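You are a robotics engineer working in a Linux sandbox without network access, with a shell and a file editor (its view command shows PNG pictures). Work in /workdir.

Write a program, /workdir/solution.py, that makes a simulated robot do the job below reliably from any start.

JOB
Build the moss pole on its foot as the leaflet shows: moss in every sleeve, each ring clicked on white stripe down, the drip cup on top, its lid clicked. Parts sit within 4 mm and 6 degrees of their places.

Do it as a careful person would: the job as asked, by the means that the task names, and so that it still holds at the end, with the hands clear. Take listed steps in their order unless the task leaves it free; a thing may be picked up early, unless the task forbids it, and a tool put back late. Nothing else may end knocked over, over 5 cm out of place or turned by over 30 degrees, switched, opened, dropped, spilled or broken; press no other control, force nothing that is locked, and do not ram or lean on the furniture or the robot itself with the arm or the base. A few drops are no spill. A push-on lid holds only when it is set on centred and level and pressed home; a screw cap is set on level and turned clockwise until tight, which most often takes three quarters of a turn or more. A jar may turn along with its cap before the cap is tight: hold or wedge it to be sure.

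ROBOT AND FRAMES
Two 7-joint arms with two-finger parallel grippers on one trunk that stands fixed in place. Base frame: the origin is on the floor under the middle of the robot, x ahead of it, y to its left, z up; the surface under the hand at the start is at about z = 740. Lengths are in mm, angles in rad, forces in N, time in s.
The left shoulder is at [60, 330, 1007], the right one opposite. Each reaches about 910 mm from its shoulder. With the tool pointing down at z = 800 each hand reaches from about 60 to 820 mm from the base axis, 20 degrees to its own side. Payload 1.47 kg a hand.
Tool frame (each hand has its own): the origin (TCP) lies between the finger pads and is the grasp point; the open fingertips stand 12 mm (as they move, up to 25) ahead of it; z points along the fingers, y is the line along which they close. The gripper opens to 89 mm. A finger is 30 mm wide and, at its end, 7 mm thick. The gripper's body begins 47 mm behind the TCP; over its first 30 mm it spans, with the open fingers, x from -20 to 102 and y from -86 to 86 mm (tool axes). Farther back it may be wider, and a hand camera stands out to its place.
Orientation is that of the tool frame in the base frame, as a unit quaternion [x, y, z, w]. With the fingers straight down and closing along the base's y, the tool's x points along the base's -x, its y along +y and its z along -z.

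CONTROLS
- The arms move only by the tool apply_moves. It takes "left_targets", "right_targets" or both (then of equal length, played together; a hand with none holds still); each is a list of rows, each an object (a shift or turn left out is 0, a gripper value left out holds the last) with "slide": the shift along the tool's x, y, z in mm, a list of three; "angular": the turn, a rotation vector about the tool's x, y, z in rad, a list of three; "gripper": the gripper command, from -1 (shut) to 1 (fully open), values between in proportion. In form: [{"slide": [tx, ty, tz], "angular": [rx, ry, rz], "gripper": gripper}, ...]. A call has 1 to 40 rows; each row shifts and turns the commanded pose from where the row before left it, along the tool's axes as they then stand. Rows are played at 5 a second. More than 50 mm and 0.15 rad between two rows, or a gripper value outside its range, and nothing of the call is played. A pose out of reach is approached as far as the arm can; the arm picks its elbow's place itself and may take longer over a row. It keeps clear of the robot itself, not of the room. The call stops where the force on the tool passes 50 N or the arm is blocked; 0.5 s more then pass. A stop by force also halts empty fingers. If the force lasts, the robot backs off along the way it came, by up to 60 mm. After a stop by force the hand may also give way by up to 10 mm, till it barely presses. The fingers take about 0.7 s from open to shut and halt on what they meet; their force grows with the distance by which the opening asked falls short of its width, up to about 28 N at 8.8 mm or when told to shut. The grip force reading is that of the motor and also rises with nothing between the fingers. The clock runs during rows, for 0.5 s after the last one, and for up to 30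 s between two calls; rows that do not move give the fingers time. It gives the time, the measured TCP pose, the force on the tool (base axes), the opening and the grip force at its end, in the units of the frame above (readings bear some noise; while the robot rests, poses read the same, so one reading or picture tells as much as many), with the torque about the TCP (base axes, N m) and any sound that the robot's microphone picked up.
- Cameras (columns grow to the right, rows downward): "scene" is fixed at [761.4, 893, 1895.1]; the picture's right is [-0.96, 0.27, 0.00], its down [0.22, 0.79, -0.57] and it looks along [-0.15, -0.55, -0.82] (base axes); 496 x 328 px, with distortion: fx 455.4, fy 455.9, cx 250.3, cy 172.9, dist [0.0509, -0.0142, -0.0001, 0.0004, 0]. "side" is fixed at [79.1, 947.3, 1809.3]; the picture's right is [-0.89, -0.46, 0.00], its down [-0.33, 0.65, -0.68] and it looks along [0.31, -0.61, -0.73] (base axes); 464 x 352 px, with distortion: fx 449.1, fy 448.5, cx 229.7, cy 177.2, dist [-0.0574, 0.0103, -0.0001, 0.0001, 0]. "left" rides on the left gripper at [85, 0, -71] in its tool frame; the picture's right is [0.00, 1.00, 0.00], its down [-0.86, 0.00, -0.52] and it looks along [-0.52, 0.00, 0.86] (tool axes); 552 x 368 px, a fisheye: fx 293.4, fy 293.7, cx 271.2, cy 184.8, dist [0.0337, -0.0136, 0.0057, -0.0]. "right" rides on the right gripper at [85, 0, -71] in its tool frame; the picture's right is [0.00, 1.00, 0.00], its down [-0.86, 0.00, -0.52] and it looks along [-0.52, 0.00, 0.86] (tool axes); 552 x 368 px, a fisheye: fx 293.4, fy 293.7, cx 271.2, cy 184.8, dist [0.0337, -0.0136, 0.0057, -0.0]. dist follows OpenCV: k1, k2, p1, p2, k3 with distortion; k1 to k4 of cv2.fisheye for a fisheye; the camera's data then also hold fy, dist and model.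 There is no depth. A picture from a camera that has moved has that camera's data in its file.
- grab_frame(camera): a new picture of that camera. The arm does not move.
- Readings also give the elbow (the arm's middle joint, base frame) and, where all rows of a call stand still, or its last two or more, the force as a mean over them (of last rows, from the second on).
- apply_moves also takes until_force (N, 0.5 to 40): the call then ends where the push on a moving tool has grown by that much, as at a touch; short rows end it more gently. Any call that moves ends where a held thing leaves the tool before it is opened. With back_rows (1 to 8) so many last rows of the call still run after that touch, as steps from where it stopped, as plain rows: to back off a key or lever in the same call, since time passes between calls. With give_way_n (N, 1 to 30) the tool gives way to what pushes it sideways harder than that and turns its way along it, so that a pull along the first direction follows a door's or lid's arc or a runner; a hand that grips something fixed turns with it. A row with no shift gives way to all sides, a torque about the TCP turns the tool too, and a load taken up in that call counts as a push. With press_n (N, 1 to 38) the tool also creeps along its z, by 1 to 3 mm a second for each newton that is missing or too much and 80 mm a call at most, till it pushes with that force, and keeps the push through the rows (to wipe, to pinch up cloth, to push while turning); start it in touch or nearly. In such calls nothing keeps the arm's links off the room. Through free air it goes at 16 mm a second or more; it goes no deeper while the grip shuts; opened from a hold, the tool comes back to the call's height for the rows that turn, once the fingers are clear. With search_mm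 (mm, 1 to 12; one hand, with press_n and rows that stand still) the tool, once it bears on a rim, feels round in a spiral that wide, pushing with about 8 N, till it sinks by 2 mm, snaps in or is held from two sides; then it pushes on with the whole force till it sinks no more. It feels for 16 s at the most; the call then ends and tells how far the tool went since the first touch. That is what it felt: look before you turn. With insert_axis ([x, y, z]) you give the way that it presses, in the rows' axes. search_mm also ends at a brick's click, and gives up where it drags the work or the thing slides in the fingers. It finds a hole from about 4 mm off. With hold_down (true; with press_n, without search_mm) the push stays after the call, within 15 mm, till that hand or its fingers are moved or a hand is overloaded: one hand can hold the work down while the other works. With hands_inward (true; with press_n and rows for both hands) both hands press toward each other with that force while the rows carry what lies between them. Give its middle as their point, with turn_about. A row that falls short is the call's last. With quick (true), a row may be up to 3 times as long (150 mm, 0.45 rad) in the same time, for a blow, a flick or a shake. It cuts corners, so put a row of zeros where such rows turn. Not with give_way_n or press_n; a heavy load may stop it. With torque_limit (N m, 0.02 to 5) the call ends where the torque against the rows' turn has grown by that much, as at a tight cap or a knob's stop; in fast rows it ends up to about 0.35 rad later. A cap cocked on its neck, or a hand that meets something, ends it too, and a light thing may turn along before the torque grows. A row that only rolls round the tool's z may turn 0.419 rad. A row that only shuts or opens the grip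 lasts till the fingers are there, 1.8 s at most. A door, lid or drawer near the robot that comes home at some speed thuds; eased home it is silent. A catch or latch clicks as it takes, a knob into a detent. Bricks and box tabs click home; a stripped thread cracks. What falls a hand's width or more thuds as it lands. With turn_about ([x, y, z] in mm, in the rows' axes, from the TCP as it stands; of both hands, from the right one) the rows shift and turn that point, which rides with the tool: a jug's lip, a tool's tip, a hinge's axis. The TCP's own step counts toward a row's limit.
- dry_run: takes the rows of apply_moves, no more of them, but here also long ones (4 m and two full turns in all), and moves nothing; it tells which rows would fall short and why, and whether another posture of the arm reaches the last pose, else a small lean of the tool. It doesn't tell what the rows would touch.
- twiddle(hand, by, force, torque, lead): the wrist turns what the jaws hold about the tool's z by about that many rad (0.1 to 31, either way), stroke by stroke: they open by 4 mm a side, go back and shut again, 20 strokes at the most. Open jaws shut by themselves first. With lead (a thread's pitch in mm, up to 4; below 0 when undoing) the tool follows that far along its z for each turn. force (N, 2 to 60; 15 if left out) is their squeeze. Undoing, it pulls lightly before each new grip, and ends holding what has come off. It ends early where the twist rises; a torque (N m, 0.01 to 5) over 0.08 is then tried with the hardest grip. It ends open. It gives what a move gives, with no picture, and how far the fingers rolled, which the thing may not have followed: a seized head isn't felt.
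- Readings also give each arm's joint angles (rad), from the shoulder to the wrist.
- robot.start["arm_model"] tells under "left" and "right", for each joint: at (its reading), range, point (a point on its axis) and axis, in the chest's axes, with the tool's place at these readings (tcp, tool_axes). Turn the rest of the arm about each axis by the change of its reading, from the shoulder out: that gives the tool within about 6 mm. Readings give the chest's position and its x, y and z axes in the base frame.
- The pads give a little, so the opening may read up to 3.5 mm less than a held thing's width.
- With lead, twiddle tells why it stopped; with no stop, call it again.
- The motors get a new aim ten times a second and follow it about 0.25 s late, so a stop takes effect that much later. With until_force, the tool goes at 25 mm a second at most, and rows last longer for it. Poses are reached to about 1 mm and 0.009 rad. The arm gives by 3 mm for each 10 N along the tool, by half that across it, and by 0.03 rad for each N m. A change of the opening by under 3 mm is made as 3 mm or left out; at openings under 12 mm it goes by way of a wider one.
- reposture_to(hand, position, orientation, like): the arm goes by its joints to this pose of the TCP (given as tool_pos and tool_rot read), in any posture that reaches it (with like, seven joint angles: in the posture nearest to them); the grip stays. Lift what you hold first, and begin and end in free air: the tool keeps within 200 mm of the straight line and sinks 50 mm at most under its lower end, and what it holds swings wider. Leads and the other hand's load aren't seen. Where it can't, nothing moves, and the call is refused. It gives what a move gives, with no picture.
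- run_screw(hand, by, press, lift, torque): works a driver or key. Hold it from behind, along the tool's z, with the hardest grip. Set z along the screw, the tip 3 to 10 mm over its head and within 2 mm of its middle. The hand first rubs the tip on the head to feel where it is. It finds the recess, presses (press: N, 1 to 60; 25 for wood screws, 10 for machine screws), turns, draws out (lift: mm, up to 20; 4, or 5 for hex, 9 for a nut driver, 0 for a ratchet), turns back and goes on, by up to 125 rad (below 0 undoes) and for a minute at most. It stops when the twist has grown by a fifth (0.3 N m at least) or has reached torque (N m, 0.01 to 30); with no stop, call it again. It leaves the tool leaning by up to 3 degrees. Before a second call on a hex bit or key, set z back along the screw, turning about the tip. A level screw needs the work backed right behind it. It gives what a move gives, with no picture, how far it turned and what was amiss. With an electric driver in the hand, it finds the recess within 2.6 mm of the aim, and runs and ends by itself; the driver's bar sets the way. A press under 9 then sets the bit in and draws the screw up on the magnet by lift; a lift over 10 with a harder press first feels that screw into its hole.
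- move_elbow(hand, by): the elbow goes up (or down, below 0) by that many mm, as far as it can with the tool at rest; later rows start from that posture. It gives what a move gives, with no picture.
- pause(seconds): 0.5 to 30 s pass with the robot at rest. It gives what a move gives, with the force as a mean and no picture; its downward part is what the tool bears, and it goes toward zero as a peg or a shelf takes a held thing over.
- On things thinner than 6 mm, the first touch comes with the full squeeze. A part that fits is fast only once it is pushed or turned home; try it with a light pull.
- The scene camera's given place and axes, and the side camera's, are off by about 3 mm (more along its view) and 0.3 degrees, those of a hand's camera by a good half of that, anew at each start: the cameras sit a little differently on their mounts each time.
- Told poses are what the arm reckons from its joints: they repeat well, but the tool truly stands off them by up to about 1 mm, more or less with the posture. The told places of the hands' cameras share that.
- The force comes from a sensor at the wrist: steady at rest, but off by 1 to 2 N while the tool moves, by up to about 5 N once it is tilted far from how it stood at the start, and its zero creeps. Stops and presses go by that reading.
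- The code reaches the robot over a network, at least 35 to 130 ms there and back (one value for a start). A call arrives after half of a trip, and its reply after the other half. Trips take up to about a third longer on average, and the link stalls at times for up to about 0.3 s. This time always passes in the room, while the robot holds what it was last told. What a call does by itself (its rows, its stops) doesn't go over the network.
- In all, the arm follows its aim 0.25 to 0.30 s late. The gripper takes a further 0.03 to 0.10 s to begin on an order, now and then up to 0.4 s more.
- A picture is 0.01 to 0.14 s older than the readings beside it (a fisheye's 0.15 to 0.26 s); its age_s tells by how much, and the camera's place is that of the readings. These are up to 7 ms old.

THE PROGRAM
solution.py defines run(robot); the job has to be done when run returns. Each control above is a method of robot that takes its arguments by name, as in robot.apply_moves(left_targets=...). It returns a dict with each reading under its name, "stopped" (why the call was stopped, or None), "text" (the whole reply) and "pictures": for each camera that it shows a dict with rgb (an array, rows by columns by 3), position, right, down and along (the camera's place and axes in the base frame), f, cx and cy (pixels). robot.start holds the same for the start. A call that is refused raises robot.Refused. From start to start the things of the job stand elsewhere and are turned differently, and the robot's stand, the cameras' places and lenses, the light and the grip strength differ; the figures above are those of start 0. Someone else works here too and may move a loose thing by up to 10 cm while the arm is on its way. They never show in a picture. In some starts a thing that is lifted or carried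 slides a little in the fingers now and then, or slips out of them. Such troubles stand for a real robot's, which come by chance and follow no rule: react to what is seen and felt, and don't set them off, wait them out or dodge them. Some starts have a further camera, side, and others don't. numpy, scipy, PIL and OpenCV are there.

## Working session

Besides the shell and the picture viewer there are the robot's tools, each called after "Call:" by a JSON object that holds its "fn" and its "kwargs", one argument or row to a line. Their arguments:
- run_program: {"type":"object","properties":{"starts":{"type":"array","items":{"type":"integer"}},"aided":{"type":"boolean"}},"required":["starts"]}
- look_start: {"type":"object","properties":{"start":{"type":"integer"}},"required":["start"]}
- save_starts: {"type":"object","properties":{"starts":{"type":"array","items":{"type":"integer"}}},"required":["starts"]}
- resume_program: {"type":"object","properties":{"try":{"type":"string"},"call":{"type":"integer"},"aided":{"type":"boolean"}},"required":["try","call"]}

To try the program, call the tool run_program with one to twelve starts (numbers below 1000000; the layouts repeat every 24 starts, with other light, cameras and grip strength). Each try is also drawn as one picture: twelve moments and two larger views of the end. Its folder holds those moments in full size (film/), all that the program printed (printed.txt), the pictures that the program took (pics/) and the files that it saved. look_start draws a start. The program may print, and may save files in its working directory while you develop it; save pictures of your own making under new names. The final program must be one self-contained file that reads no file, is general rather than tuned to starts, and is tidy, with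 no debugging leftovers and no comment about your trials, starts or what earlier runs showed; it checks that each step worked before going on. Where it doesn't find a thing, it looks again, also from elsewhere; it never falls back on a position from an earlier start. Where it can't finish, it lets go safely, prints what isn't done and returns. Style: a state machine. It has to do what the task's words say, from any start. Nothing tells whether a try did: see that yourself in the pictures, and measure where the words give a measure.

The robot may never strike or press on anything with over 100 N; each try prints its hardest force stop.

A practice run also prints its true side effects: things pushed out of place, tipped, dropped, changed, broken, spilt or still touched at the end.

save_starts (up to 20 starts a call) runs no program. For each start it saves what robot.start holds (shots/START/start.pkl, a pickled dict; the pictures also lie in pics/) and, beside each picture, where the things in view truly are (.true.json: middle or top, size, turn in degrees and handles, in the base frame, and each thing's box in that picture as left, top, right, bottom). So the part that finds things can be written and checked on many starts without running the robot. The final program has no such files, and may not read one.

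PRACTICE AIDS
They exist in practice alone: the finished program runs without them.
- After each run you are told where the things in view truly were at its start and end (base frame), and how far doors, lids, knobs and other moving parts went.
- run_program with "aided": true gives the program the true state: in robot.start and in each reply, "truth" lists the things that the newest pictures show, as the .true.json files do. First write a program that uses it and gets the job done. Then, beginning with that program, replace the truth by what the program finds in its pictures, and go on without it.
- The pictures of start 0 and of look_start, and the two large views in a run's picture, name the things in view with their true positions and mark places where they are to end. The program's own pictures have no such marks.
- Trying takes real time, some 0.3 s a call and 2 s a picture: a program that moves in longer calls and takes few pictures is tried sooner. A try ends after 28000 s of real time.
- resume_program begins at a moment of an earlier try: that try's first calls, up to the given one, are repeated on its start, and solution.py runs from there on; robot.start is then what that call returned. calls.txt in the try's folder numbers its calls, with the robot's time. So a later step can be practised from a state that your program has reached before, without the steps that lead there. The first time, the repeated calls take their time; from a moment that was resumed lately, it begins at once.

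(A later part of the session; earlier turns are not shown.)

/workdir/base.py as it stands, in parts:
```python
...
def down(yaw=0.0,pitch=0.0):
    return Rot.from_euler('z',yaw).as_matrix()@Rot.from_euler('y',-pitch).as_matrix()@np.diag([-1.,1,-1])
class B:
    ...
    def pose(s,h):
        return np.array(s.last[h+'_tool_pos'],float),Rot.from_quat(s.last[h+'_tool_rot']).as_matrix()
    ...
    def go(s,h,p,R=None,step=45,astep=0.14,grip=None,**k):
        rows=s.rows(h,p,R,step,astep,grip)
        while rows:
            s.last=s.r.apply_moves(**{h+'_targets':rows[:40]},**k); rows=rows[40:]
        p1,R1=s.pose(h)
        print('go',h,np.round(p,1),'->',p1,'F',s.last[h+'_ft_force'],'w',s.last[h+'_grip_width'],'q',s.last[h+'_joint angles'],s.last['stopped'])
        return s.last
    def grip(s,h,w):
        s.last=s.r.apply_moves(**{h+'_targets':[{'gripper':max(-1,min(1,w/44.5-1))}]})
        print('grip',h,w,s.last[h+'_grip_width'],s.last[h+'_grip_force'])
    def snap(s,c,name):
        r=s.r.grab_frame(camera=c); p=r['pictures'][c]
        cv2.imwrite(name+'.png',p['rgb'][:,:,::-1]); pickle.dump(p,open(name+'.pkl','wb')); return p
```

View /workdir/v/a.png

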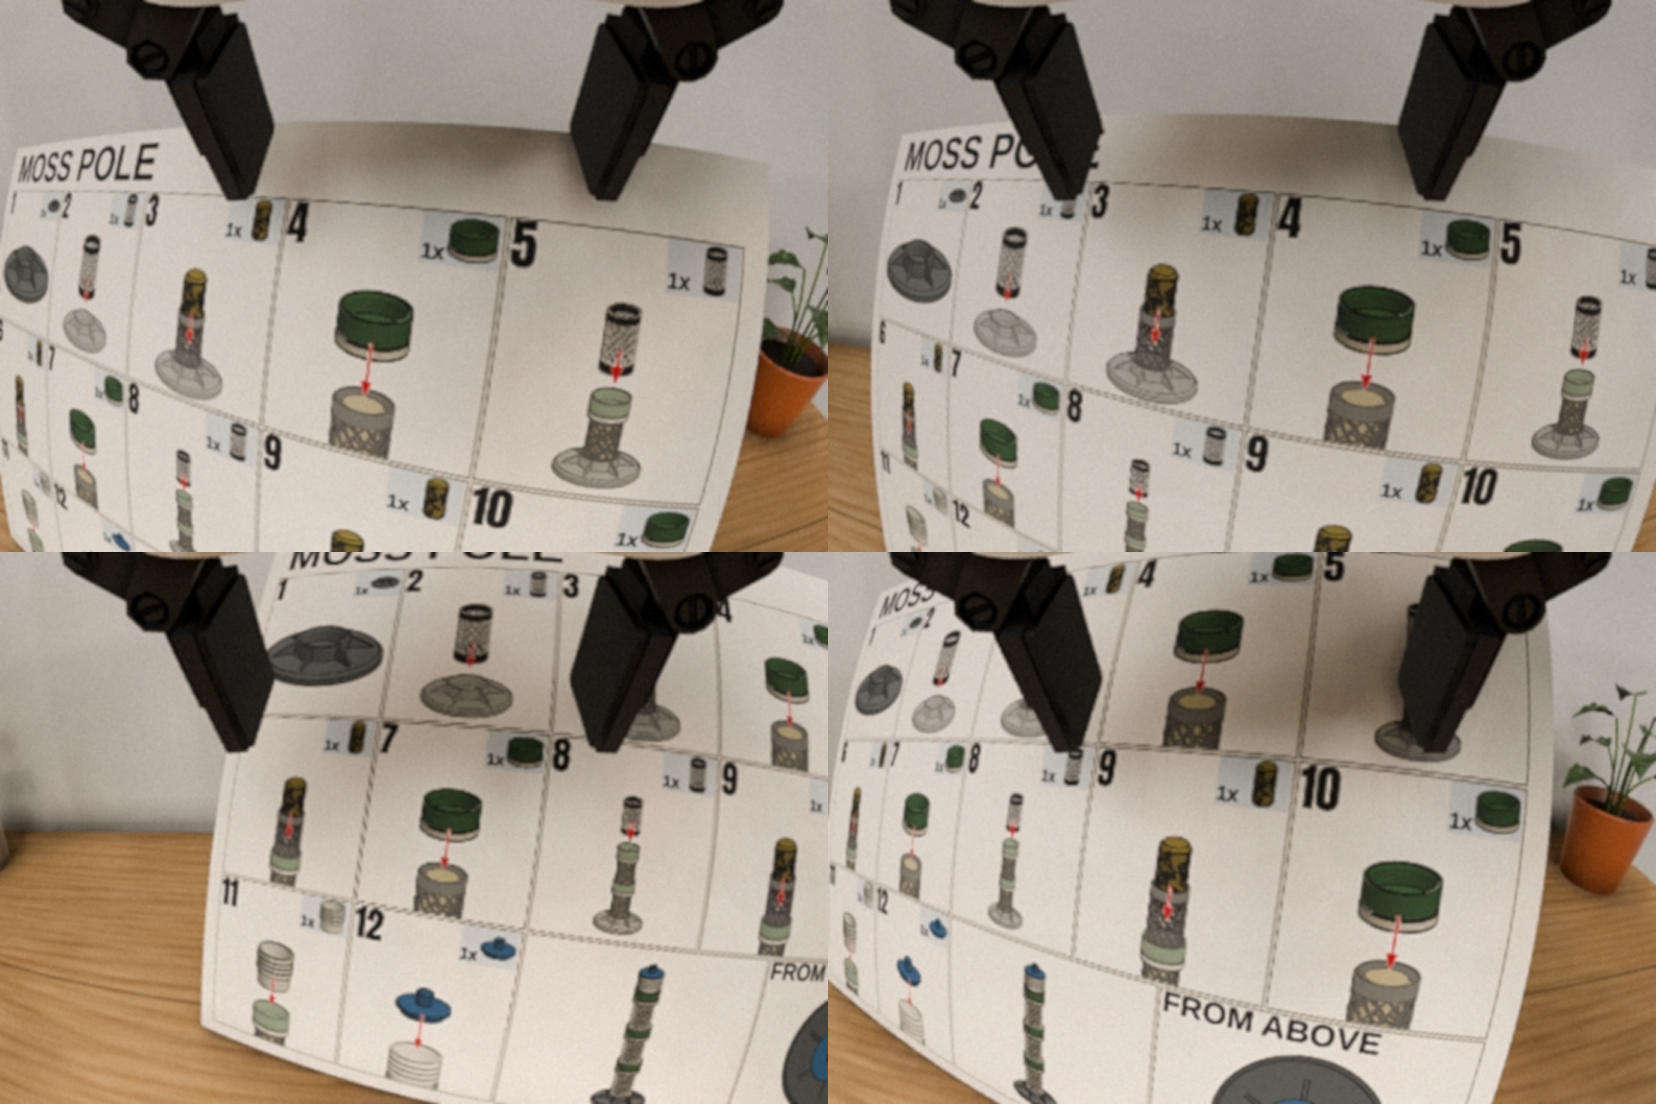

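View /workdir/v/scene1.png

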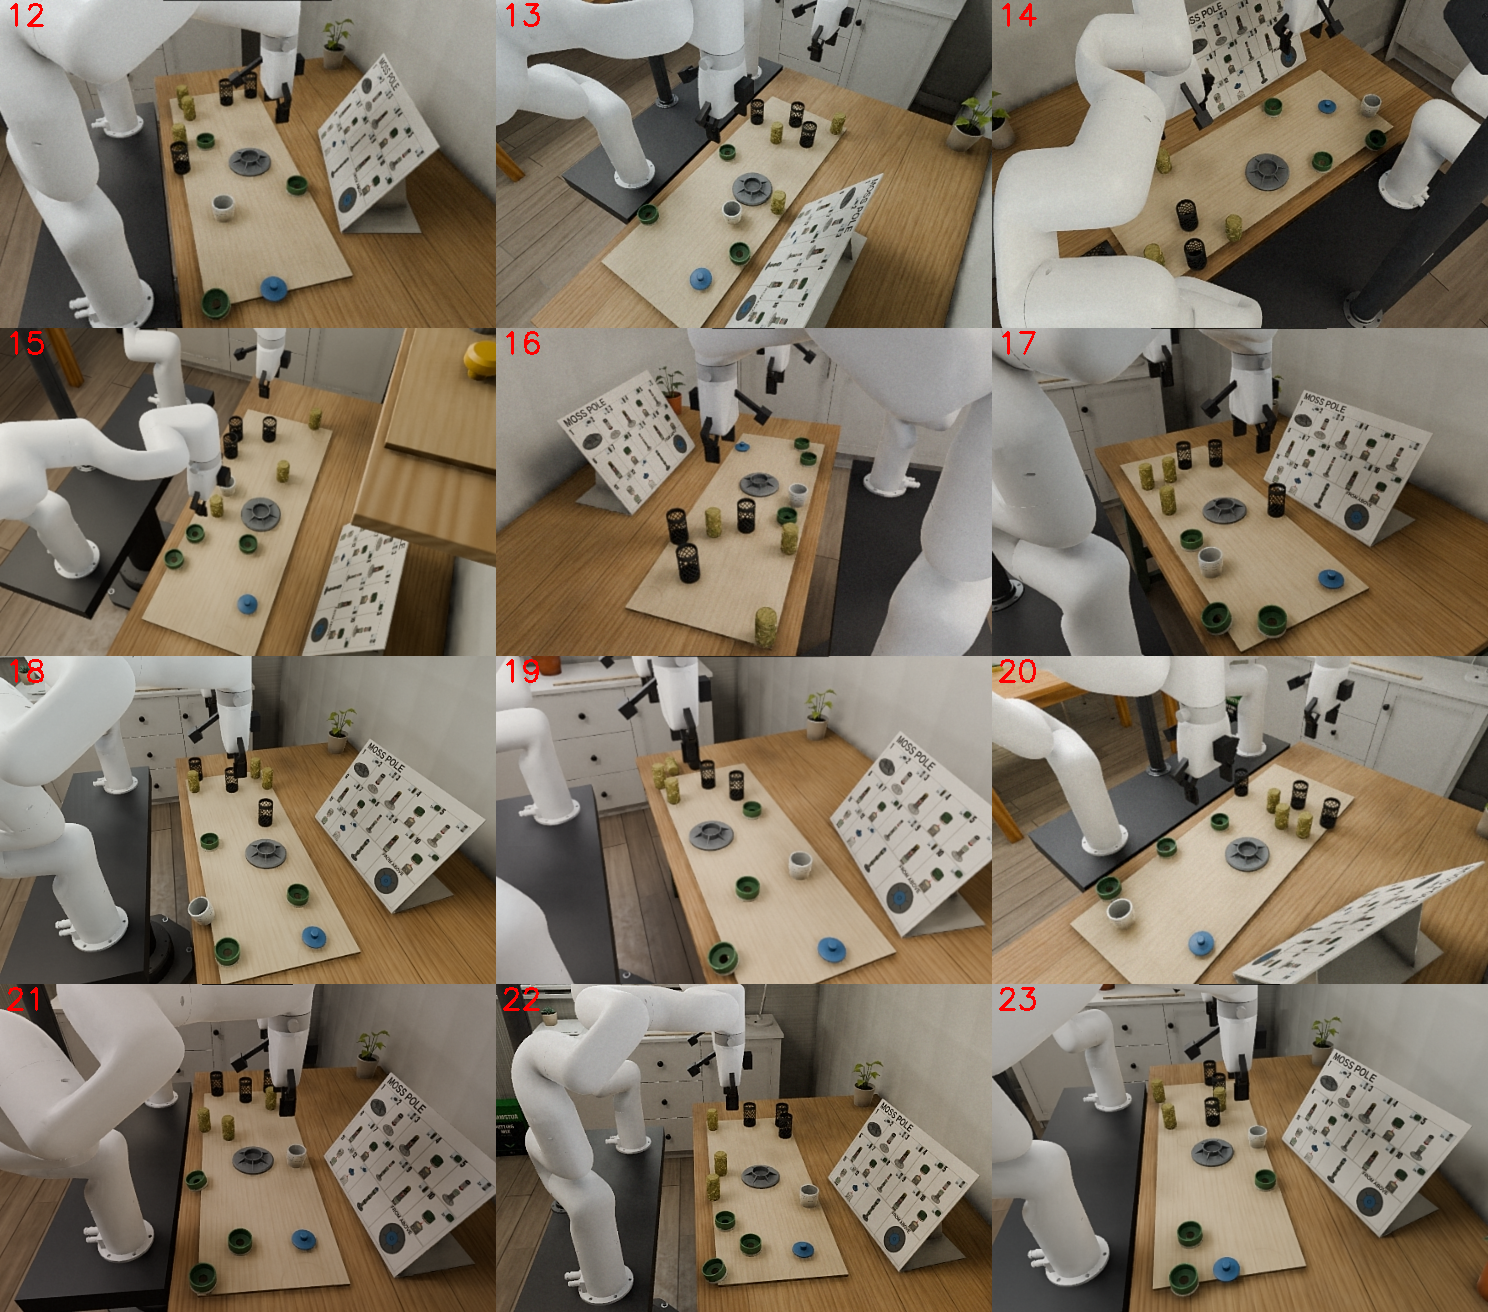

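```bash
cd /workdir; cat base.py > solution.py; cat >> solution.py <<'E'
def tip(w): return 12+np.sqrt(55**2-(35.465-(89-w)/2)**2)-42.04
def run(robot):
    b=B(robot)
    F=np.array([488.,-59])
    home={'left':[400,300,1150],'right':[400,-330,1150]}
    b.go('left',home['left']); b.go('right',home['right'])
    seq=[('sleeve','left',(583,77)),('core','left',(484,99)),('ring','right',(332,-142)),
         ('sleeve','left',(448,196)),('core','left',(343,43)),('ring','right',(321,-35)),
         ('sleeve','left',(572,356)),('core','left',(526,178)),('ring','right',(385,-296)),
         ('cup','right',(550,-277)),('lid','right',(529,-393))]
    H={'sleeve':85,'core':79,'ring':29,'cup':50,'lid':27}
    W={'sleeve':48,'core':40,'ring':56,'cup':54,'lid':18}
    OV={'sleeve':30,'core':14,'ring':24,'cup':28,'lid':11}
    top=777
    def tr(name,near):
        T=[t for t in b.last['truth'] if name in t['name']] if isinstance(b.last['truth'],list) else [t for t in b.last['truth']['things'] if name in t['name']]
        T.sort(key=lambda t:np.linalg.norm(np.array(t['centre'])-near)); return T[0] if T else None
    for i,(k,h,(x,y)) in enumerate(seq):
        print('=====',i,k)
        zg=749+H[k]-OV[k]+tip(W[k]); drop=zg-749
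        b.go(h,[x,y,1150],down(),grip=1)
        b.go(h,[x,y,749+H[k]+50],down())
        b.last=robot.pause(seconds=0.5); b.snap(h,f's{i}_a')
        b.go(h,[x,y,zg],down(),step=15)
        b.go(h,[x,y,zg],down())
        b.grip(h,0)
        b.go(h,[x,y,zg+100],down(),step=25)
        b.last=robot.pause(seconds=0.5); b.snap(h,f's{i}_b')
        zs=max(top+drop+40,950)
        b.go(h,[x,y,zs],down())
        b.go(h,[*F,zs],down())
        b.go(h,[*F,top+drop+30],down(),step=20)
        b.go(h,[*F,top+drop+30],down())
        b.last=robot.pause(seconds=0.5); b.snap(h,f's{i}_c')
        b.go(h,[*F,top+drop+3],down(),step=10)
        deep=3+(79-14-2 if k=='core' else 24)
        b.last=robot.apply_moves(**{h+'_targets':[{'slide':[0,0,deep/30]}]*30},until_force=4)
        print('touch',b.last[h+'_tool_pos'],'bottom',b.last[h+'_tool_pos'][2]-drop,'top was',top,b.last[h+'_ft_force'],b.last[h+'_torque'],b.last['stopped'],[ (k2,v) for k2,v in b.last.items() if 'sound' in k2])
        if k!='core':
            for f in ((8,) if k in('sleeve','cup') else (8,14,20,26)):
                kw=dict(search_mm=4) if f==8 else {}
                b.last=robot.apply_moves(**{h+'_targets':[{}]*8},press_n=f,**kw)
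                print('press',f,b.last[h+'_tool_pos'],'bottom',b.last[h+'_tool_pos'][2]-drop,b.last[h+'_ft_force'],b.last[h+'_torque'],b.last['stopped'],[l for l in b.last['text'].split('\n') if not l.startswith(('left_','right_','chest','clock','truth'))][:4])
        b.snap(h,f's{i}_d')
        b.grip(h,W[k]+20)
        p,_=b.pose(h)
        b.go(h,p+[0,0,60],down(),step=20,grip=None)
        b.grip(h,89)
        b.last=robot.pause(seconds=0.5); b.snap(h,f's{i}_e')
        b.last=robot.grab_frame(camera='scene')
        t=tr(k,np.array([*F,top+20])); print(t)
        if k!='core': top=t['foot_top_z'][1]
        p,_=b.pose(h)
        b.go(h,[*home[h][:2],max(1150,p[2])],down())
E
```

```text
(no output)
```

Call:
{"fn": "run_program", "kwargs": {
  "starts": [1],
  "aided": true
}}

```text
start 1: the program crashed; ended at 58 s after 28 calls; force stops 0; side effects: none; picture: runs/004_start1/film.png
truly, at the start (base frame, mm): cast pole foot middle [488.0, -59.0, 763.0], turned 143.0 degrees; black mesh sleeve middle [572.0, 356.0, 791.0], turned 150.0 degrees; pressed moss core middle [526.0, 178.0, 788.0], turned -165.0 degrees; black mesh sleeve middle [583.0, 77.0, 791.0], turned 130.0 degrees; pressed moss core middle [484.0, 99.0, 788.0], turned 19.0 degrees; black mesh sleeve middle [448.0, 196.0, 791.0], turned -14.0 degrees; pressed moss core middle [343.0, 43.0, 788.0], turned 37.0 degrees; white drip cup middle [550.0, -277.0, 774.0], turned -147.0 degrees; green joining ring middle [332.0, -142.0, 763.0], turned -41.0 degrees; green joining ring middle [321.0, -35.0, 763.0], turned 166.0 degrees; green joining ring middle [385.0, -296.0, 763.0], turned -165.0 degrees; blue drip lid middle [529.0, -393.0, 762.0], turned -133.0 degrees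; moss pole kit board middle [480.0, -61.0, 744.0], turned -91.0 degrees; moss pole leaflet middle [878.0, -149.0, 873.0], turned -106.0 degrees
truly, at the end (base frame, mm): cast pole foot middle [484.0, -57.0, 763.0], turned 142.0 degrees; black mesh sleeve middle [572.0, 356.0, 791.0], turned 150.0 degrees; pressed moss core middle [526.0, 178.0, 788.0], turned -165.0 degrees; black mesh sleeve middle [590.0, -10.0, 791.0], turned 125.0 degrees; pressed moss core middle [484.0, 99.0, 788.0], turned 19.0 degrees; black mesh sleeve middle [448.0, 196.0, 791.0], turned -14.0 degrees; pressed moss core middle [343.0, 43.0, 788.0], turned 37.0 degrees; white drip cup middle [550.0, -277.0, 774.0], turned -147.0 degrees; green joining ring middle [332.0, -142.0, 763.0], turned -41.0 degrees; green joining ring middle [321.0, -35.0, 763.0], turned 166.0 degrees; green joining ring middle [385.0, -295.0, 763.0], turned -165.0 degrees; blue drip lid middle [529.0, -393.0, 762.0], turned -133.0 degrees; moss pole kit board middle [480.0, -61.0, 744.0], turned -91.0 degrees; moss pole leaflet middle [878.0, -149.0, 873.0], turned -106.0 degrees
1151.7] F [0.0, 0.2, 0.1] w 88.8 q [0.635, 0.562, -0.389, 0.75, 0.213, 1.857, -2.78] None
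go left [583  77 884] -> [583.5  75.6 884.1] F [0.1, 0.0, -0.1] w 88.8 q [0.796, 0.485, -0.414, 1.677, 0.222, 1.026, -2.833] None
go left [583.   77.  826.9] -> [582.9  77.5 826.1] F [-0.2, 0.2, 0.1] w 88.8 q [0.768, 0.56, -0.374, 1.735, 0.251, 0.895, -2.847] None
go left [583.   77.  826.9] -> [582.9  77.5 826.2] F [-0.2, 0.2, 0.2] w 88.8 q [0.766, 0.56, -0.37, 1.735, 0.25, 0.894, -2.855] None
grip left 0 0.0 22.2
go left [583.   77.  926.9] -> [583.2  77.2 927.4] F [0.0, -0.1, -0.1] w 0.0 q [0.796, 0.433, -0.419, 1.625, 0.19, 1.121, -2.815] None
go left [583  77 950] -> [582.6  77.  949.6] F [-0.1, 0.2, 0.0] w 0.0 q [0.791, 0.412, -0.415, 1.587, 0.176, 1.178, -2.805] None
go left [488. -59. 950.] -> [488.9 -60.  950.5] F [-0.1, 0.3, 0.2] w 0.0 q [1.035, 0.405, -0.36, 1.583, 0.145, 1.183, -2.491] None
go left [488.  -59.  884.9] -> [487.4 -58.9 885.2] F [-0.2, 0.2, 0.2] w 0.0 q [1.012, 0.456, -0.325, 1.7, 0.168, 1.012, -2.51] None
go left [488.  -59.  884.9] -> [488.6 -58.6 884. ] F [-0.1, 0.2, 0.2] w 0.0 q [1.009, 0.459, -0.323, 1.698, 0.168, 1.011, -2.512] None
go left [488.  -59.  857.9] -> [487.5 -59.4 857.9] F [-0.2, 0.1, 0.1] w 0.0 q [0.998, 0.492, -0.305, 1.724, 0.176, 0.955, -2.522] None
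touch [487.3, -59.1, 830.4] bottom 752.5150647142577 top was 777 [-0.2, 0.0, 0.1] [-0.01, -0.03, 0.0] None []
press 8 [480.7, -54.3, 784.8] bottom 706.9150647142577 [-1.9, -7.9, 8.1] [-0.18, 0.0, 0.02] None ["left joints allow a turn about the tool's z of: [1.222, -6.109]", 'the left tool went since the first touch: [-6.1, 5.5, 0.0]']
grip left 68 66.5 1.1
go left [482.2 -52.7 847.3] -> [481.4 -46.2 838.5] F [-0.1, 0.4, 0.1] w 68.8 q [0.965, 0.483, -0.267, 1.792, 0.143, 0.901, -2.501] None
grip left 89 88.8 0.0
{'name': 'black mesh sleeve', 'centre': [590.0, -10.0, 791.0], 'size': [48.0, 48.0, 85.0], 'yaw': 125.0, 'tilt': 0, 'foot_top_z': [749.0, 834.0]}
Traceback (most recent call last):
  File "solution.py", line 91, in run
    p,_=b.pose(h)
        ~~~~~~^^^
  File "solution.py", line 14, in pose
    return np.array(s.last[h+'_tool_pos'],float),Rot.from_quat(s.last[h+'_tool_rot']).as_matrix()
                    ~~~~~~^^^^^^^^^^^^^^^
KeyError: 'left_tool_pos'
```

```bash
cd /workdir; grep -v '^go' $(ls -d runs/* | tail -1)/printed.txt | cut -c1-420
```

```text
===== 0 sleeve
grip left 0 0.0 22.2
touch [487.3, -59.1, 830.4] bottom 752.5150647142577 top was 777 [-0.2, 0.0, 0.1] [-0.01, -0.03, 0.0] None []
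press 8 [480.7, -54.3, 784.8] bottom 706.9150647142577 [-1.9, -7.9, 8.1] [-0.18, 0.0, 0.02] None ["left joints allow a turn about the tool's z of: [1.222, -6.109]", 'the left tool went since the first touch: [-6.1, 5.5, 0.0]']
grip left 68 66.5 1.1
grip left 89 88.8 0.0
{'name': 'black mesh sleeve', 'centre': [590.0, -10.0, 791.0], 'size': [48.0, 48.0, 85.0], 'yaw': 125.0, 'tilt': 0, 'foot_top_z': [749.0, 834.0]}
Traceback (most recent call last):
  File "solution.py", line 91, in run
    p,_=b.pose(h)
        ~~~~~~^^^
  File "solution.py", line 14, in pose
    return np.array(s.last[h+'_tool_pos'],float),Rot.from_quat(s.last[h+'_tool_rot']).as_matrix()
                    ~~~~~~^^^^^^^^^^^^^^^
KeyError: 'left_tool_pos'
```

```bash
cd /workdir; python - <<'E'
s=open('base.py').read()
s=s.replace("r=s.r.grab_frame(camera=c); p=r['pictures'][c]","r=s.r.grab_frame(camera=c); p=r['pictures'][c]; s.truth=r.get('truth'); p=dict(p); p['truth']=s.truth; p['read']={k:v for k,v in s.last.items() if k not in('pictures','truth')}")
open('base.py','w').write(s)
t=open('solution.py').read()
t=t[t.index('def tip(w)'):]
t=t.replace("T=[t for t in b.last['truth'] if name in t['name']] if isinstance(b.last['truth'],list) else [t for t in b.last['truth']['things'] if name in t['name']]","T=[t for t in b.truth if name==t['name'].split()[-1]]")
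t=t.replace("""        b.go(h,[x,y,zg],down(),step=15)
""","""        t=tr(k,np.array([x,y,780])); 
        if np.hypot(t['centre'][0]-x,t['centre'][1]-y)>1:
            x,y=t['centre'][:2]; print('moved',t); b.go(h,[x,y,749+H[k]+50],down())
        b.go(h,[x,y,zg],down(),step=15)
""")
t=t.replace("""        b.go(h,[*F,top+drop+3],down(),step=10)
""","""        t=tr('foot',np.array([*F,780]))
        if t: F=np.array(t['centre'][:2])
        print('foot',F,'held',tr(k,np.array([*F,top+50])))
        b.go(h,[*F,top+drop+3],down(),step=10)
""")
t=t.replace("        b.last=robot.grab_frame(camera='scene')\n","")
open('solution.py','w').write(s+t)
E
```

```text
(no output)
```

Call:
{"fn": "run_program", "kwargs": {
  "starts": [1],
  "aided": true
}}

```text
start 1: the program ran to its end; ended at 527 s after 298 calls; force stops 0; side effects: none; picture: runs/005_start1/film.png
truly, at the start (base frame, mm): cast pole foot middle [488.0, -59.0, 763.0], turned 143.0 degrees; black mesh sleeve middle [572.0, 356.0, 791.0], turned 150.0 degrees; pressed moss core middle [526.0, 178.0, 788.0], turned -165.0 degrees; black mesh sleeve middle [583.0, 77.0, 791.0], turned 130.0 degrees; pressed moss core middle [484.0, 99.0, 788.0], turned 19.0 degrees; black mesh sleeve middle [448.0, 196.0, 791.0], turned -14.0 degrees; pressed moss core middle [343.0, 43.0, 788.0], turned 37.0 degrees; white drip cup middle [550.0, -277.0, 774.0], turned -147.0 degrees; green joining ring middle [332.0, -142.0, 763.0], turned -41.0 degrees; green joining ring middle [321.0, -35.0, 763.0], turned 166.0 degrees; green joining ring middle [385.0, -296.0, 763.0], turned -165.0 degrees; blue drip lid middle [529.0, -393.0, 762.0], turned -133.0 degrees; moss pole kit board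 middle [480.0, -61.0, 744.0], turned -91.0 degrees; moss pole leaflet middle [878.0, -149.0, 873.0], turned -106.0 degrees
truly, at the end (base frame, mm): cast pole foot middle [488.0, -58.0, 763.0], turned 143.0 degrees; black mesh sleeve middle [489.0, -57.0, 980.0], turned 148.0 degrees; pressed moss core middle [572.0, 158.0, 769.0], turned -137.0 degrees; black mesh sleeve middle [488.0, -58.0, 803.0], turned 149.0 degrees; pressed moss core middle [489.0, -58.0, 803.0], turned 36.0 degrees; black mesh sleeve middle [489.0, -58.0, 891.0], turned -9.0 degrees; pressed moss core middle [488.0, -57.0, 891.0], turned 36.0 degrees; white drip cup middle [489.0, -57.0, 1050.0], turned -148.0 degrees; green joining ring middle [488.0, -58.0, 851.0], turned -36.0 degrees; green joining ring middle [489.0, -58.0, 939.0], turned 168.0 degrees; green joining ring middle [489.0, -57.0, 1027.0], turned -167.0 degrees; blue drip lid middle [489.0, -57.0, 1082.0], turned -133.0 degrees
.618, -0.459, 1.756, -2.803] None
go right [ 488.  -58. 1156.] -> [ 488.2  -59.9 1156.7] F [0.0, 0.1, -0.3] w 17.6 q [1.52, 0.356, -1.267, 1.288, 0.346, 1.731, -2.81] None
go right [ 488.  -58. 1146.] -> [ 488.2  -56.3 1145.2] F [0.3, 0.0, -0.2] w 17.6 q [1.545, 0.347, -1.265, 1.33, 0.335, 1.693, -2.801] None
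go right [ 488.  -58. 1146.] -> [ 487.3  -57.2 1146.1] F [0.3, -0.1, -0.4] w 17.6 q [1.55, 0.342, -1.267, 1.333, 0.332, 1.695, -2.8] None
foot [488. -58.] held {'name': 'blue drip lid', 'centre': [487.0, -57.0, 1119.0], 'size': [56.0, 56.0, 27.0], 'yaw': -134.0, 'tilt': 1, 'foot_top_z': [1105.0, 1133.0]}
go right [ 488.  -58. 1119.] -> [ 488.   -58.6 1118.6] F [0.3, 0.1, -0.4] w 17.6 q [1.613, 0.311, -1.278, 1.447, 0.29, 1.6, -2.782] None
touch [488.2, -58.7, 1115.5] bottom 1074.5400111363647 top was 1075.0 [0.2, -0.1, 0.8] [-0.02, 0.05, 0.0] stopped in row 8 (right hand): the force on the tool changed by as much as was asked; the commanded pose now lies on the row's line, as far along as the tool got []
press 8 [488.5, -57.3, 1110.4] bottom 1069.4400111363648 [0.4, -0.1, 2.7] [0.09, 0.0, 0.0] stopped in row 8 (right hand): it sank and bears again, or is held from two sides; the commanded pose is now the measured one ["right joints allow a turn about the tool's z of: [6.283, -0.349]", 'the right tool went since the first touch: [0.3, 1.8, -4.6]', 'stopped in row 8 (right hand): it sank and bears again, or is held from two sides; the commanded pose is now the measured one']
press 14 [490.2, -57.1, 1108.2] bottom 1067.240011136365 [0.0, 0.1, 13.9] [0.07, 0.06, 0.0] None ["right joints allow a turn about the tool's z of: [6.283, -0.349]", 'heard: snap']
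press 20 [491.1, -57.6, 1108.0] bottom 1067.0400111363647 [0.0, -0.1, 20.7] [-0.01, 0.09, 0.0] None ["right joints allow a turn about the tool's z of: [6.283, -0.349]"]
press 26 [490.7, -57.4, 1105.4] bottom 1064.4400111363648 [0.1, -0.3, 25.4] [-0.03, 0.06, 0.01] None ["right joints allow a turn about the tool's z of: [6.283, -0.349]"]
grip right 38 37.9 0.1
go right [ 491.   -57.9 1166. ] -> [ 489.5  -56.7 1150.3] F [0.4, 0.6, -0.4] w 37.9 q [1.473, 0.365, -1.21, 1.276, 0.337, 1.737, -2.805] None
grip right 89 88.8 0.1
{'name': 'blue drip lid', 'centre': [489.0, -57.0, 1082.0], 'size': [56.0, 56.0, 27.0], 'yaw': -133.0, 'tilt': 0, 'foot_top_z': [1068.0, 1095.0]}
go right [ 400.  -330.  1150.6] -> [ 399.1 -329.1 1150. ] F [0.3, 0.1, 0.0] w 88.8 q [1.375, -0.805, -0.771, 1.88, -0.546, 1.854, -2.534] None
```

```bash
cd /workdir; grep -v '^go' $(ls -d runs/* | tail -1)/printed.txt | sed -e 's/"[a-z]* joints allow[^"]*",\? \?//' -e "s/'size[^]]*\], //" | cut -c1-260
```

```text
===== 0 sleeve
grip left 0 47.5 27.5
foot [488. -59.] held {'name': 'black mesh sleeve', 'centre': [489.0, -58.0, 848.0], 'yaw': 130.0, 'tilt': 0, 'foot_top_z': [806.0, 891.0]}
touch [487.4, -59.4, 839.0] bottom 761.1150647142578 top was 777 [0.2, -1.3, 0.8] [-0.15, -0.03, 0.01] stopped in row 26 (left hand): the force on the tool changed by as much as was asked; the commanded pose now lies on the row's line, as far along as the tool
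press 8 [488.8, -60.1, 838.6] bottom 760.7150647142578 [-6.9, 6.0, 12.3] [0.21, 0.22, 0.1] None ['the left tool went since the first touch: [1.3, -1.0, -0.4]']
grip left 68 67.6 0.1
grip left 89 88.3 0.1
{'name': 'black mesh sleeve', 'centre': [488.0, -58.0, 803.0], 'yaw': 129.0, 'tilt': 0, 'foot_top_z': [761.0, 846.0]}
===== 1 core
grip left 0 40.4 27.6
foot [488. -59.] held {'name': 'pressed moss core', 'centre': [487.0, -58.0, 915.0], 'yaw': 19.0, 'tilt': 1, 'foot_top_z': [875.0, 954.0]}
touch [488.0, -58.7, 871.1] bottom 782.2440931517059 top was 846.0 [0.1, -0.1, -0.2] [-0.04, -0.02, 0.0] None []
grip left 60 60.0 0.2
grip left 89 88.8 0.2
{'name': 'pressed moss core', 'centre': [488.0, -58.0, 803.0], 'yaw': 18.0, 'tilt': 0, 'foot_top_z': [764.0, 843.0]}
===== 2 ring
grip right 0 55.9 28.2
foot [488. -59.] held {'name': 'green joining ring', 'centre': [487.0, -59.0, 891.0], 'yaw': -41.0, 'tilt': 0, 'foot_top_z': [876.0, 906.0]}
touch [488.3, -58.4, 863.8] bottom 837.2131777561314 top was 846.0 [0.2, 0.1, 1.0] [0.0, 0.03, -0.01] stopped in row 17 (right hand): the force on the tool changed by as much as was asked; the commanded pose now lies on the row's line, as far along as the tool
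press 8 [489.5, -58.1, 863.5] bottom 836.9131777561314 [-1.3, -0.8, 7.7] [-0.09, 0.09, -0.01] None ['the right tool went since the first touch: [0.3, 0.1, -0.1]']
press 14 [490.1, -57.8, 863.1] bottom 836.5131777561314 [-2.2, -1.5, 14.6] [-0.13, 0.16, -0.01] None []
press 20 [490.5, -57.9, 861.5] bottom 834.9131777561314 [-3.1, -2.6, 18.9] [-0.13, 0.08, -0.02] None ['heard: snap']
press 26 [491.4, -58.2, 853.5] bottom 826.9131777561314 [-2.8, -3.4, 21.8] [-0.23, 0.09, -0.05] None []
grip right 76 76.3 0.1
grip right 89 88.8 0.0
{'name': 'green joining ring', 'centre': [488.0, -58.0, 851.0], 'yaw': -40.0, 'tilt': 0, 'foot_top_z': [836.0, 865.0]}
===== 3 sleeve
grip left 0 47.5 27.2
foot [488. -58.] held {'name': 'black mesh sleeve', 'centre': [488.0, -58.0, 938.0], 'yaw': -14.0, 'tilt': 1, 'foot_top_z': [895.0, 981.0]}
touch [488.3, -58.3, 927.5] bottom 849.6150647142578 top was 865.0 [0.1, 0.0, 0.9] [-0.06, 0.06, 0.0] stopped in row 25 (left hand): the force on the tool changed by as much as was asked; the commanded pose now lies on the row's line, as far along as the tool 
press 8 [488.5, -58.6, 926.9] bottom 849.0150647142577 [-0.6, -0.3, 8.3] [-0.1, 0.15, -0.03] None ['the left tool went since the first touch: [-0.2, 0.4, -0.4]']
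grip left 68 68.4 0.1
grip left 89 88.8 0.0
{'name': 'black mesh sleeve', 'centre': [489.0, -58.0, 892.0], 'yaw': -13.0, 'tilt': 0, 'foot_top_z': [849.0, 934.0]}
===== 4 core
grip left 0 40.0 27.3
foot [488. -58.] held {'name': 'pressed moss core', 'centre': [487.0, -57.0, 1003.0], 'yaw': 36.0, 'tilt': 1, 'foot_top_z': [963.0, 1043.0]}
touch [488.6, -58.5, 960.6] bottom 871.7440931517059 top was 934.0 [0.0, 0.4, 0.0] [-0.07, -0.01, 0.0] None []
grip left 60 59.5 0.1
grip left 89 88.8 0.0
{'name': 'pressed moss core', 'centre': [489.0, -57.0, 891.0], 'yaw': 33.0, 'tilt': 0, 'foot_top_z': [852.0, 931.0]}
===== 5 ring
grip right 0 55.2 28.3
foot [488. -58.] held {'name': 'green joining ring', 'centre': [487.0, -57.0, 977.0], 'yaw': 166.0, 'tilt': 1, 'foot_top_z': [963.0, 992.0]}
touch [488.8, -58.1, 952.9] bottom 926.3131777561314 top was 934.0 [-0.1, -0.1, 0.7] [0.01, 0.04, 0.0] stopped in row 16 (right hand): the force on the tool changed by as much as was asked; the commanded pose now lies on the row's line, as far along as the too
press 8 [490.6, -57.6, 952.4] bottom 925.8131777561314 [-1.1, -0.6, 8.2] [-0.12, 0.11, -0.01] None ['the right tool went since the first touch: [1.1, 0.1, -0.1]']
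press 14 [490.8, -57.1, 952.2] bottom 925.6131777561314 [-1.2, -0.9, 14.2] [-0.07, 0.11, 0.0] None []
press 20 [492.1, -56.8, 950.6] bottom 924.0131777561314 [-1.8, -1.5, 19.8] [-0.16, 0.03, -0.03] None ['heard: snap']
press 26 [493.3, -56.8, 946.6] bottom 920.0131777561314 [-1.8, -1.7, 24.5] [-0.15, -0.02, -0.02] None []
grip right 76 76.3 0.0
grip right 89 88.8 0.0
{'name': 'green joining ring', 'centre': [489.0, -58.0, 939.0], 'yaw': 168.0, 'tilt': 0, 'foot_top_z': [924.0, 953.0]}
===== 6 sleeve
grip left 0 47.5 27.9
foot [488. -58.] held {'name': 'black mesh sleeve', 'centre': [489.0, -58.0, 1025.0], 'yaw': 149.0, 'tilt': 0, 'foot_top_z': [982.0, 1067.0]}
touch [488.6, -57.8, 1015.6] bottom 937.7150647142578 top was 953.0 [0.0, 0.6, 0.8] [-0.08, 0.06, -0.01] stopped in row 25 (left hand): the force on the tool changed by as much as was asked; the commanded pose now lies on the row's line, as far along as the to
press 8 [487.7, -58.1, 1015.0] bottom 937.1150647142578 [0.1, 0.0, 7.6] [-0.18, 0.11, -0.04] None ['the left tool went since the first touch: [-0.5, 0.3, -0.3]']
grip left 68 68.4 0.0
grip left 89 88.8 0.1
{'name': 'black mesh sleeve', 'centre': [489.0, -58.0, 980.0], 'yaw': 149.0, 'tilt': 0, 'foot_top_z': [937.0, 1022.0]}
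===== 7 core
grip left 0 40.0 27.8
foot [488. -58.] held {'name': 'pressed moss core', 'centre': [496.0, -7.0, 1100.0], 'yaw': -165.0, 'tilt': 1, 'foot_top_z': [1060.0, 1139.0]}
touch [495.2, -11.0, 1081.6] bottom 992.7440931517058 top was 1022.0 [0.1, 0.6, -0.2] [-0.11, 0.01, -0.02] None []
grip left 60 59.5 0.0
grip left 89 88.8 0.0
{'name': 'pressed moss core', 'centre': [489.0, -57.0, 891.0], 'yaw': 36.0, 'tilt': 0, 'foot_top_z': [852.0, 931.0]}
===== 8 ring
grip right 0 55.2 28.2
foot [488. -58.] held {'name': 'green joining ring', 'centre': [488.0, -57.0, 1067.0], 'yaw': -166.0, 'tilt': 0, 'foot_top_z': [1053.0, 1082.0]}
touch [488.5, -58.0, 1039.5] bottom 1012.9131777561314 top was 1022.0 [-0.1, -0.3, 0.7] [0.04, 0.03, 0.0] stopped in row 19 (right hand): the force on the tool changed by as much as was asked; the commanded pose now lies on the row's line, as far along as the 
press 8 [488.7, -57.5, 1039.1] bottom 1012.5131777561313 [-0.1, -0.7, 8.6] [-0.01, -0.01, -0.01] None ['the right tool went since the first touch: [0.2, 0.6, -0.2]']
press 14 [489.2, -56.6, 1038.7] bottom 1012.1131777561314 [-0.4, -0.6, 13.0] [-0.06, 0.0, 0.0] None []
press 20 [490.7, -56.5, 1037.1] bottom 1010.5131777561313 [-0.5, -0.8, 19.6] [-0.06, 0.02, -0.01] None ['heard: snap']
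press 26 [491.4, -56.1, 1030.4] bottom 1003.8131777561315 [-0.3, -1.3, 22.5] [-0.08, 0.01, 0.02] None []
grip right 76 76.0 0.1
grip right 89 88.8 0.1
{'name': 'green joining ring', 'centre': [489.0, -57.0, 1027.0], 'yaw': -168.0, 'tilt': 0, 'foot_top_z': [1012.0, 1041.0]}
===== 9 cup
grip right 0 53.2 27.9
foot [488. -58.] held {'name': 'white drip cup', 'centre': [488.0, -58.0, 1096.0], 'yaw': -147.0, 'tilt': 0, 'foot_top_z': [1071.0, 1121.0]}
touch [488.6, -57.3, 1068.7] bottom 1024.7567452442618 top was 1041.0 [0.3, -0.2, 0.4] [0.0, 0.04, 0.0] stopped in row 26 (right hand): the force on the tool changed by as much as was asked; the commanded pose now lies on the row's line, as far along as the to
press 8 [489.2, -58.0, 1068.2] bottom 1024.2567452442618 [-0.2, 0.0, 7.9] [-0.03, 0.05, 0.01] None ['the right tool went since the first touch: [1.1, -0.4, -0.2]']
grip right 74 74.0 0.1
grip right 89 88.8 0.0
{'name': 'white drip cup', 'centre': [489.0, -57.0, 1050.0], 'yaw': -148.0, 'tilt': 0, 'foot_top_z': [1025.0, 1075.0]}
===== 10 lid
moved {'name': 'blue drip lid', 'centre': [482.0, -356.0, 762.0], 'yaw': -134.0, 'tilt': 0, 'foot_top_z': [749.0, 776.0]}
grip right 0 17.6 27.8
foot [488. -58.] held {'name': 'blue drip lid', 'centre': [487.0, -57.0, 1119.0], 'yaw': -134.0, 'tilt': 1, 'foot_top_z': [1105.0, 1133.0]}
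touch [488.2, -58.7, 1115.5] bottom 1074.5400111363647 top was 1075.0 [0.2, -0.1, 0.8] [-0.02, 0.05, 0.0] stopped in row 8 (right hand): the force on the tool changed by as much as was asked; the commanded pose now lies on the row's line, as far along as the t
press 8 [488.5, -57.3, 1110.4] bottom 1069.4400111363648 [0.4, -0.1, 2.7] [0.09, 0.0, 0.0] stopped in row 8 (right hand): it sank and bears again, or is held from two sides; the commanded pose is now the measured one ['the right tool went since the first touch
press 14 [490.2, -57.1, 1108.2] bottom 1067.240011136365 [0.0, 0.1, 13.9] [0.07, 0.06, 0.0] None ['heard: snap']
press 20 [491.1, -57.6, 1108.0] bottom 1067.0400111363647 [0.0, -0.1, 20.7] [-0.01, 0.09, 0.0] None []
press 26 [490.7, -57.4, 1105.4] bottom 1064.4400111363648 [0.1, -0.3, 25.4] [-0.03, 0.06, 0.01] None []
grip right 38 37.9 0.1
grip right 89 88.8 0.1
{'name': 'blue drip lid', 'centre': [489.0, -57.0, 1082.0], 'yaw': -133.0, 'tilt': 0, 'foot_top_z': [1068.0, 1095.0]}
```

```bash
cd /workdir; R=runs/005_start1; grep -A16 '===== 7' $R/printed.txt | grep '^go' | cut -c1-170 | tail -5; awk 'NR>1{d=$2-p; s[$4]+=d; n[$4]++} {p=$2} END{for(k in s) print k,n[k],s[k]}' $R/calls.txt; sed -n 1,32p $R/calls.txt | awk '{printf "%s:%s ",$2,substr($4,1,1)}'; python - <<'E'
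import cv2,numpy as np
R='/workdir/runs/005_start1/'
names=['s0_b','s0_c','s0_e','s1_b','s1_c','s1_e','s2_b','s2_c','s2_e','s3_c','s9_c','s10_c']
ims=[cv2.imread(R+n+'.png') for n in names]
cv2.imwrite('/workdir/v/a.png',np.vstack([np.hstack(ims[i*3:i*3+3]) for i in range(4)]))
E
```

```text
go left [ 488.   -58.  1150.9] -> [ 495.9   -5.2 1151.1] F [0.1, 0.5, -0.3] w 40.0 q [3.061, -0.764, -1.576, 1.004, -0.848, 1.965, -2.066] None
go left [ 488.   -58.  1140.9] -> [ 495.5   -7.4 1149.8] F [0.3, 0.5, -0.5] w 40.0 q [3.063, -0.744, -1.613, 1.011, -0.815, 1.944, -2.075] None
go left [ 488.   -58.  1140.9] -> [ 495.5   -7.3 1149.8] F [0.1, 0.7, -0.4] w 40.0 q [3.061, -0.744, -1.613, 1.011, -0.815, 1.944, -2.075] None
go left [ 488.   -58.  1113.9] -> [ 494.5  -10.8 1147.9] F [-0.2, 0.8, -0.5] w 40.0 q [3.061, -0.747, -1.609, 1.019, -0.813, 1.934, -2.068] None
go left [ 495.1  -11.1 1141.7] -> [ 494.7  -11.7 1142.2] F [0.2, 0.8, 0.0] w 59.5 q [3.061, -0.768, -1.587, 1.028, -0.841, 1.943, -2.054] None
grab_frame 55 6.6
apply_moves 198 468.9
pause 44 49.4
1.6:a 3.2:a 5.5:a 8.1:a 9.2:p 9.4:g 10.8:a 12.5:a 14.3:a 15.7:a 16.8:p 16.9:g 17.8:a 19.2:a 20.7:a 21.6:a 22.7:p 22.8:g 24.1:a 29.9:a 47.2:a 47.3:g 49.4:a 50.7:a 52.0:a 53.1:p 53.2:g 56.1:a 57.7:a 59.8:a 60.9:p 61.0:g 
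```

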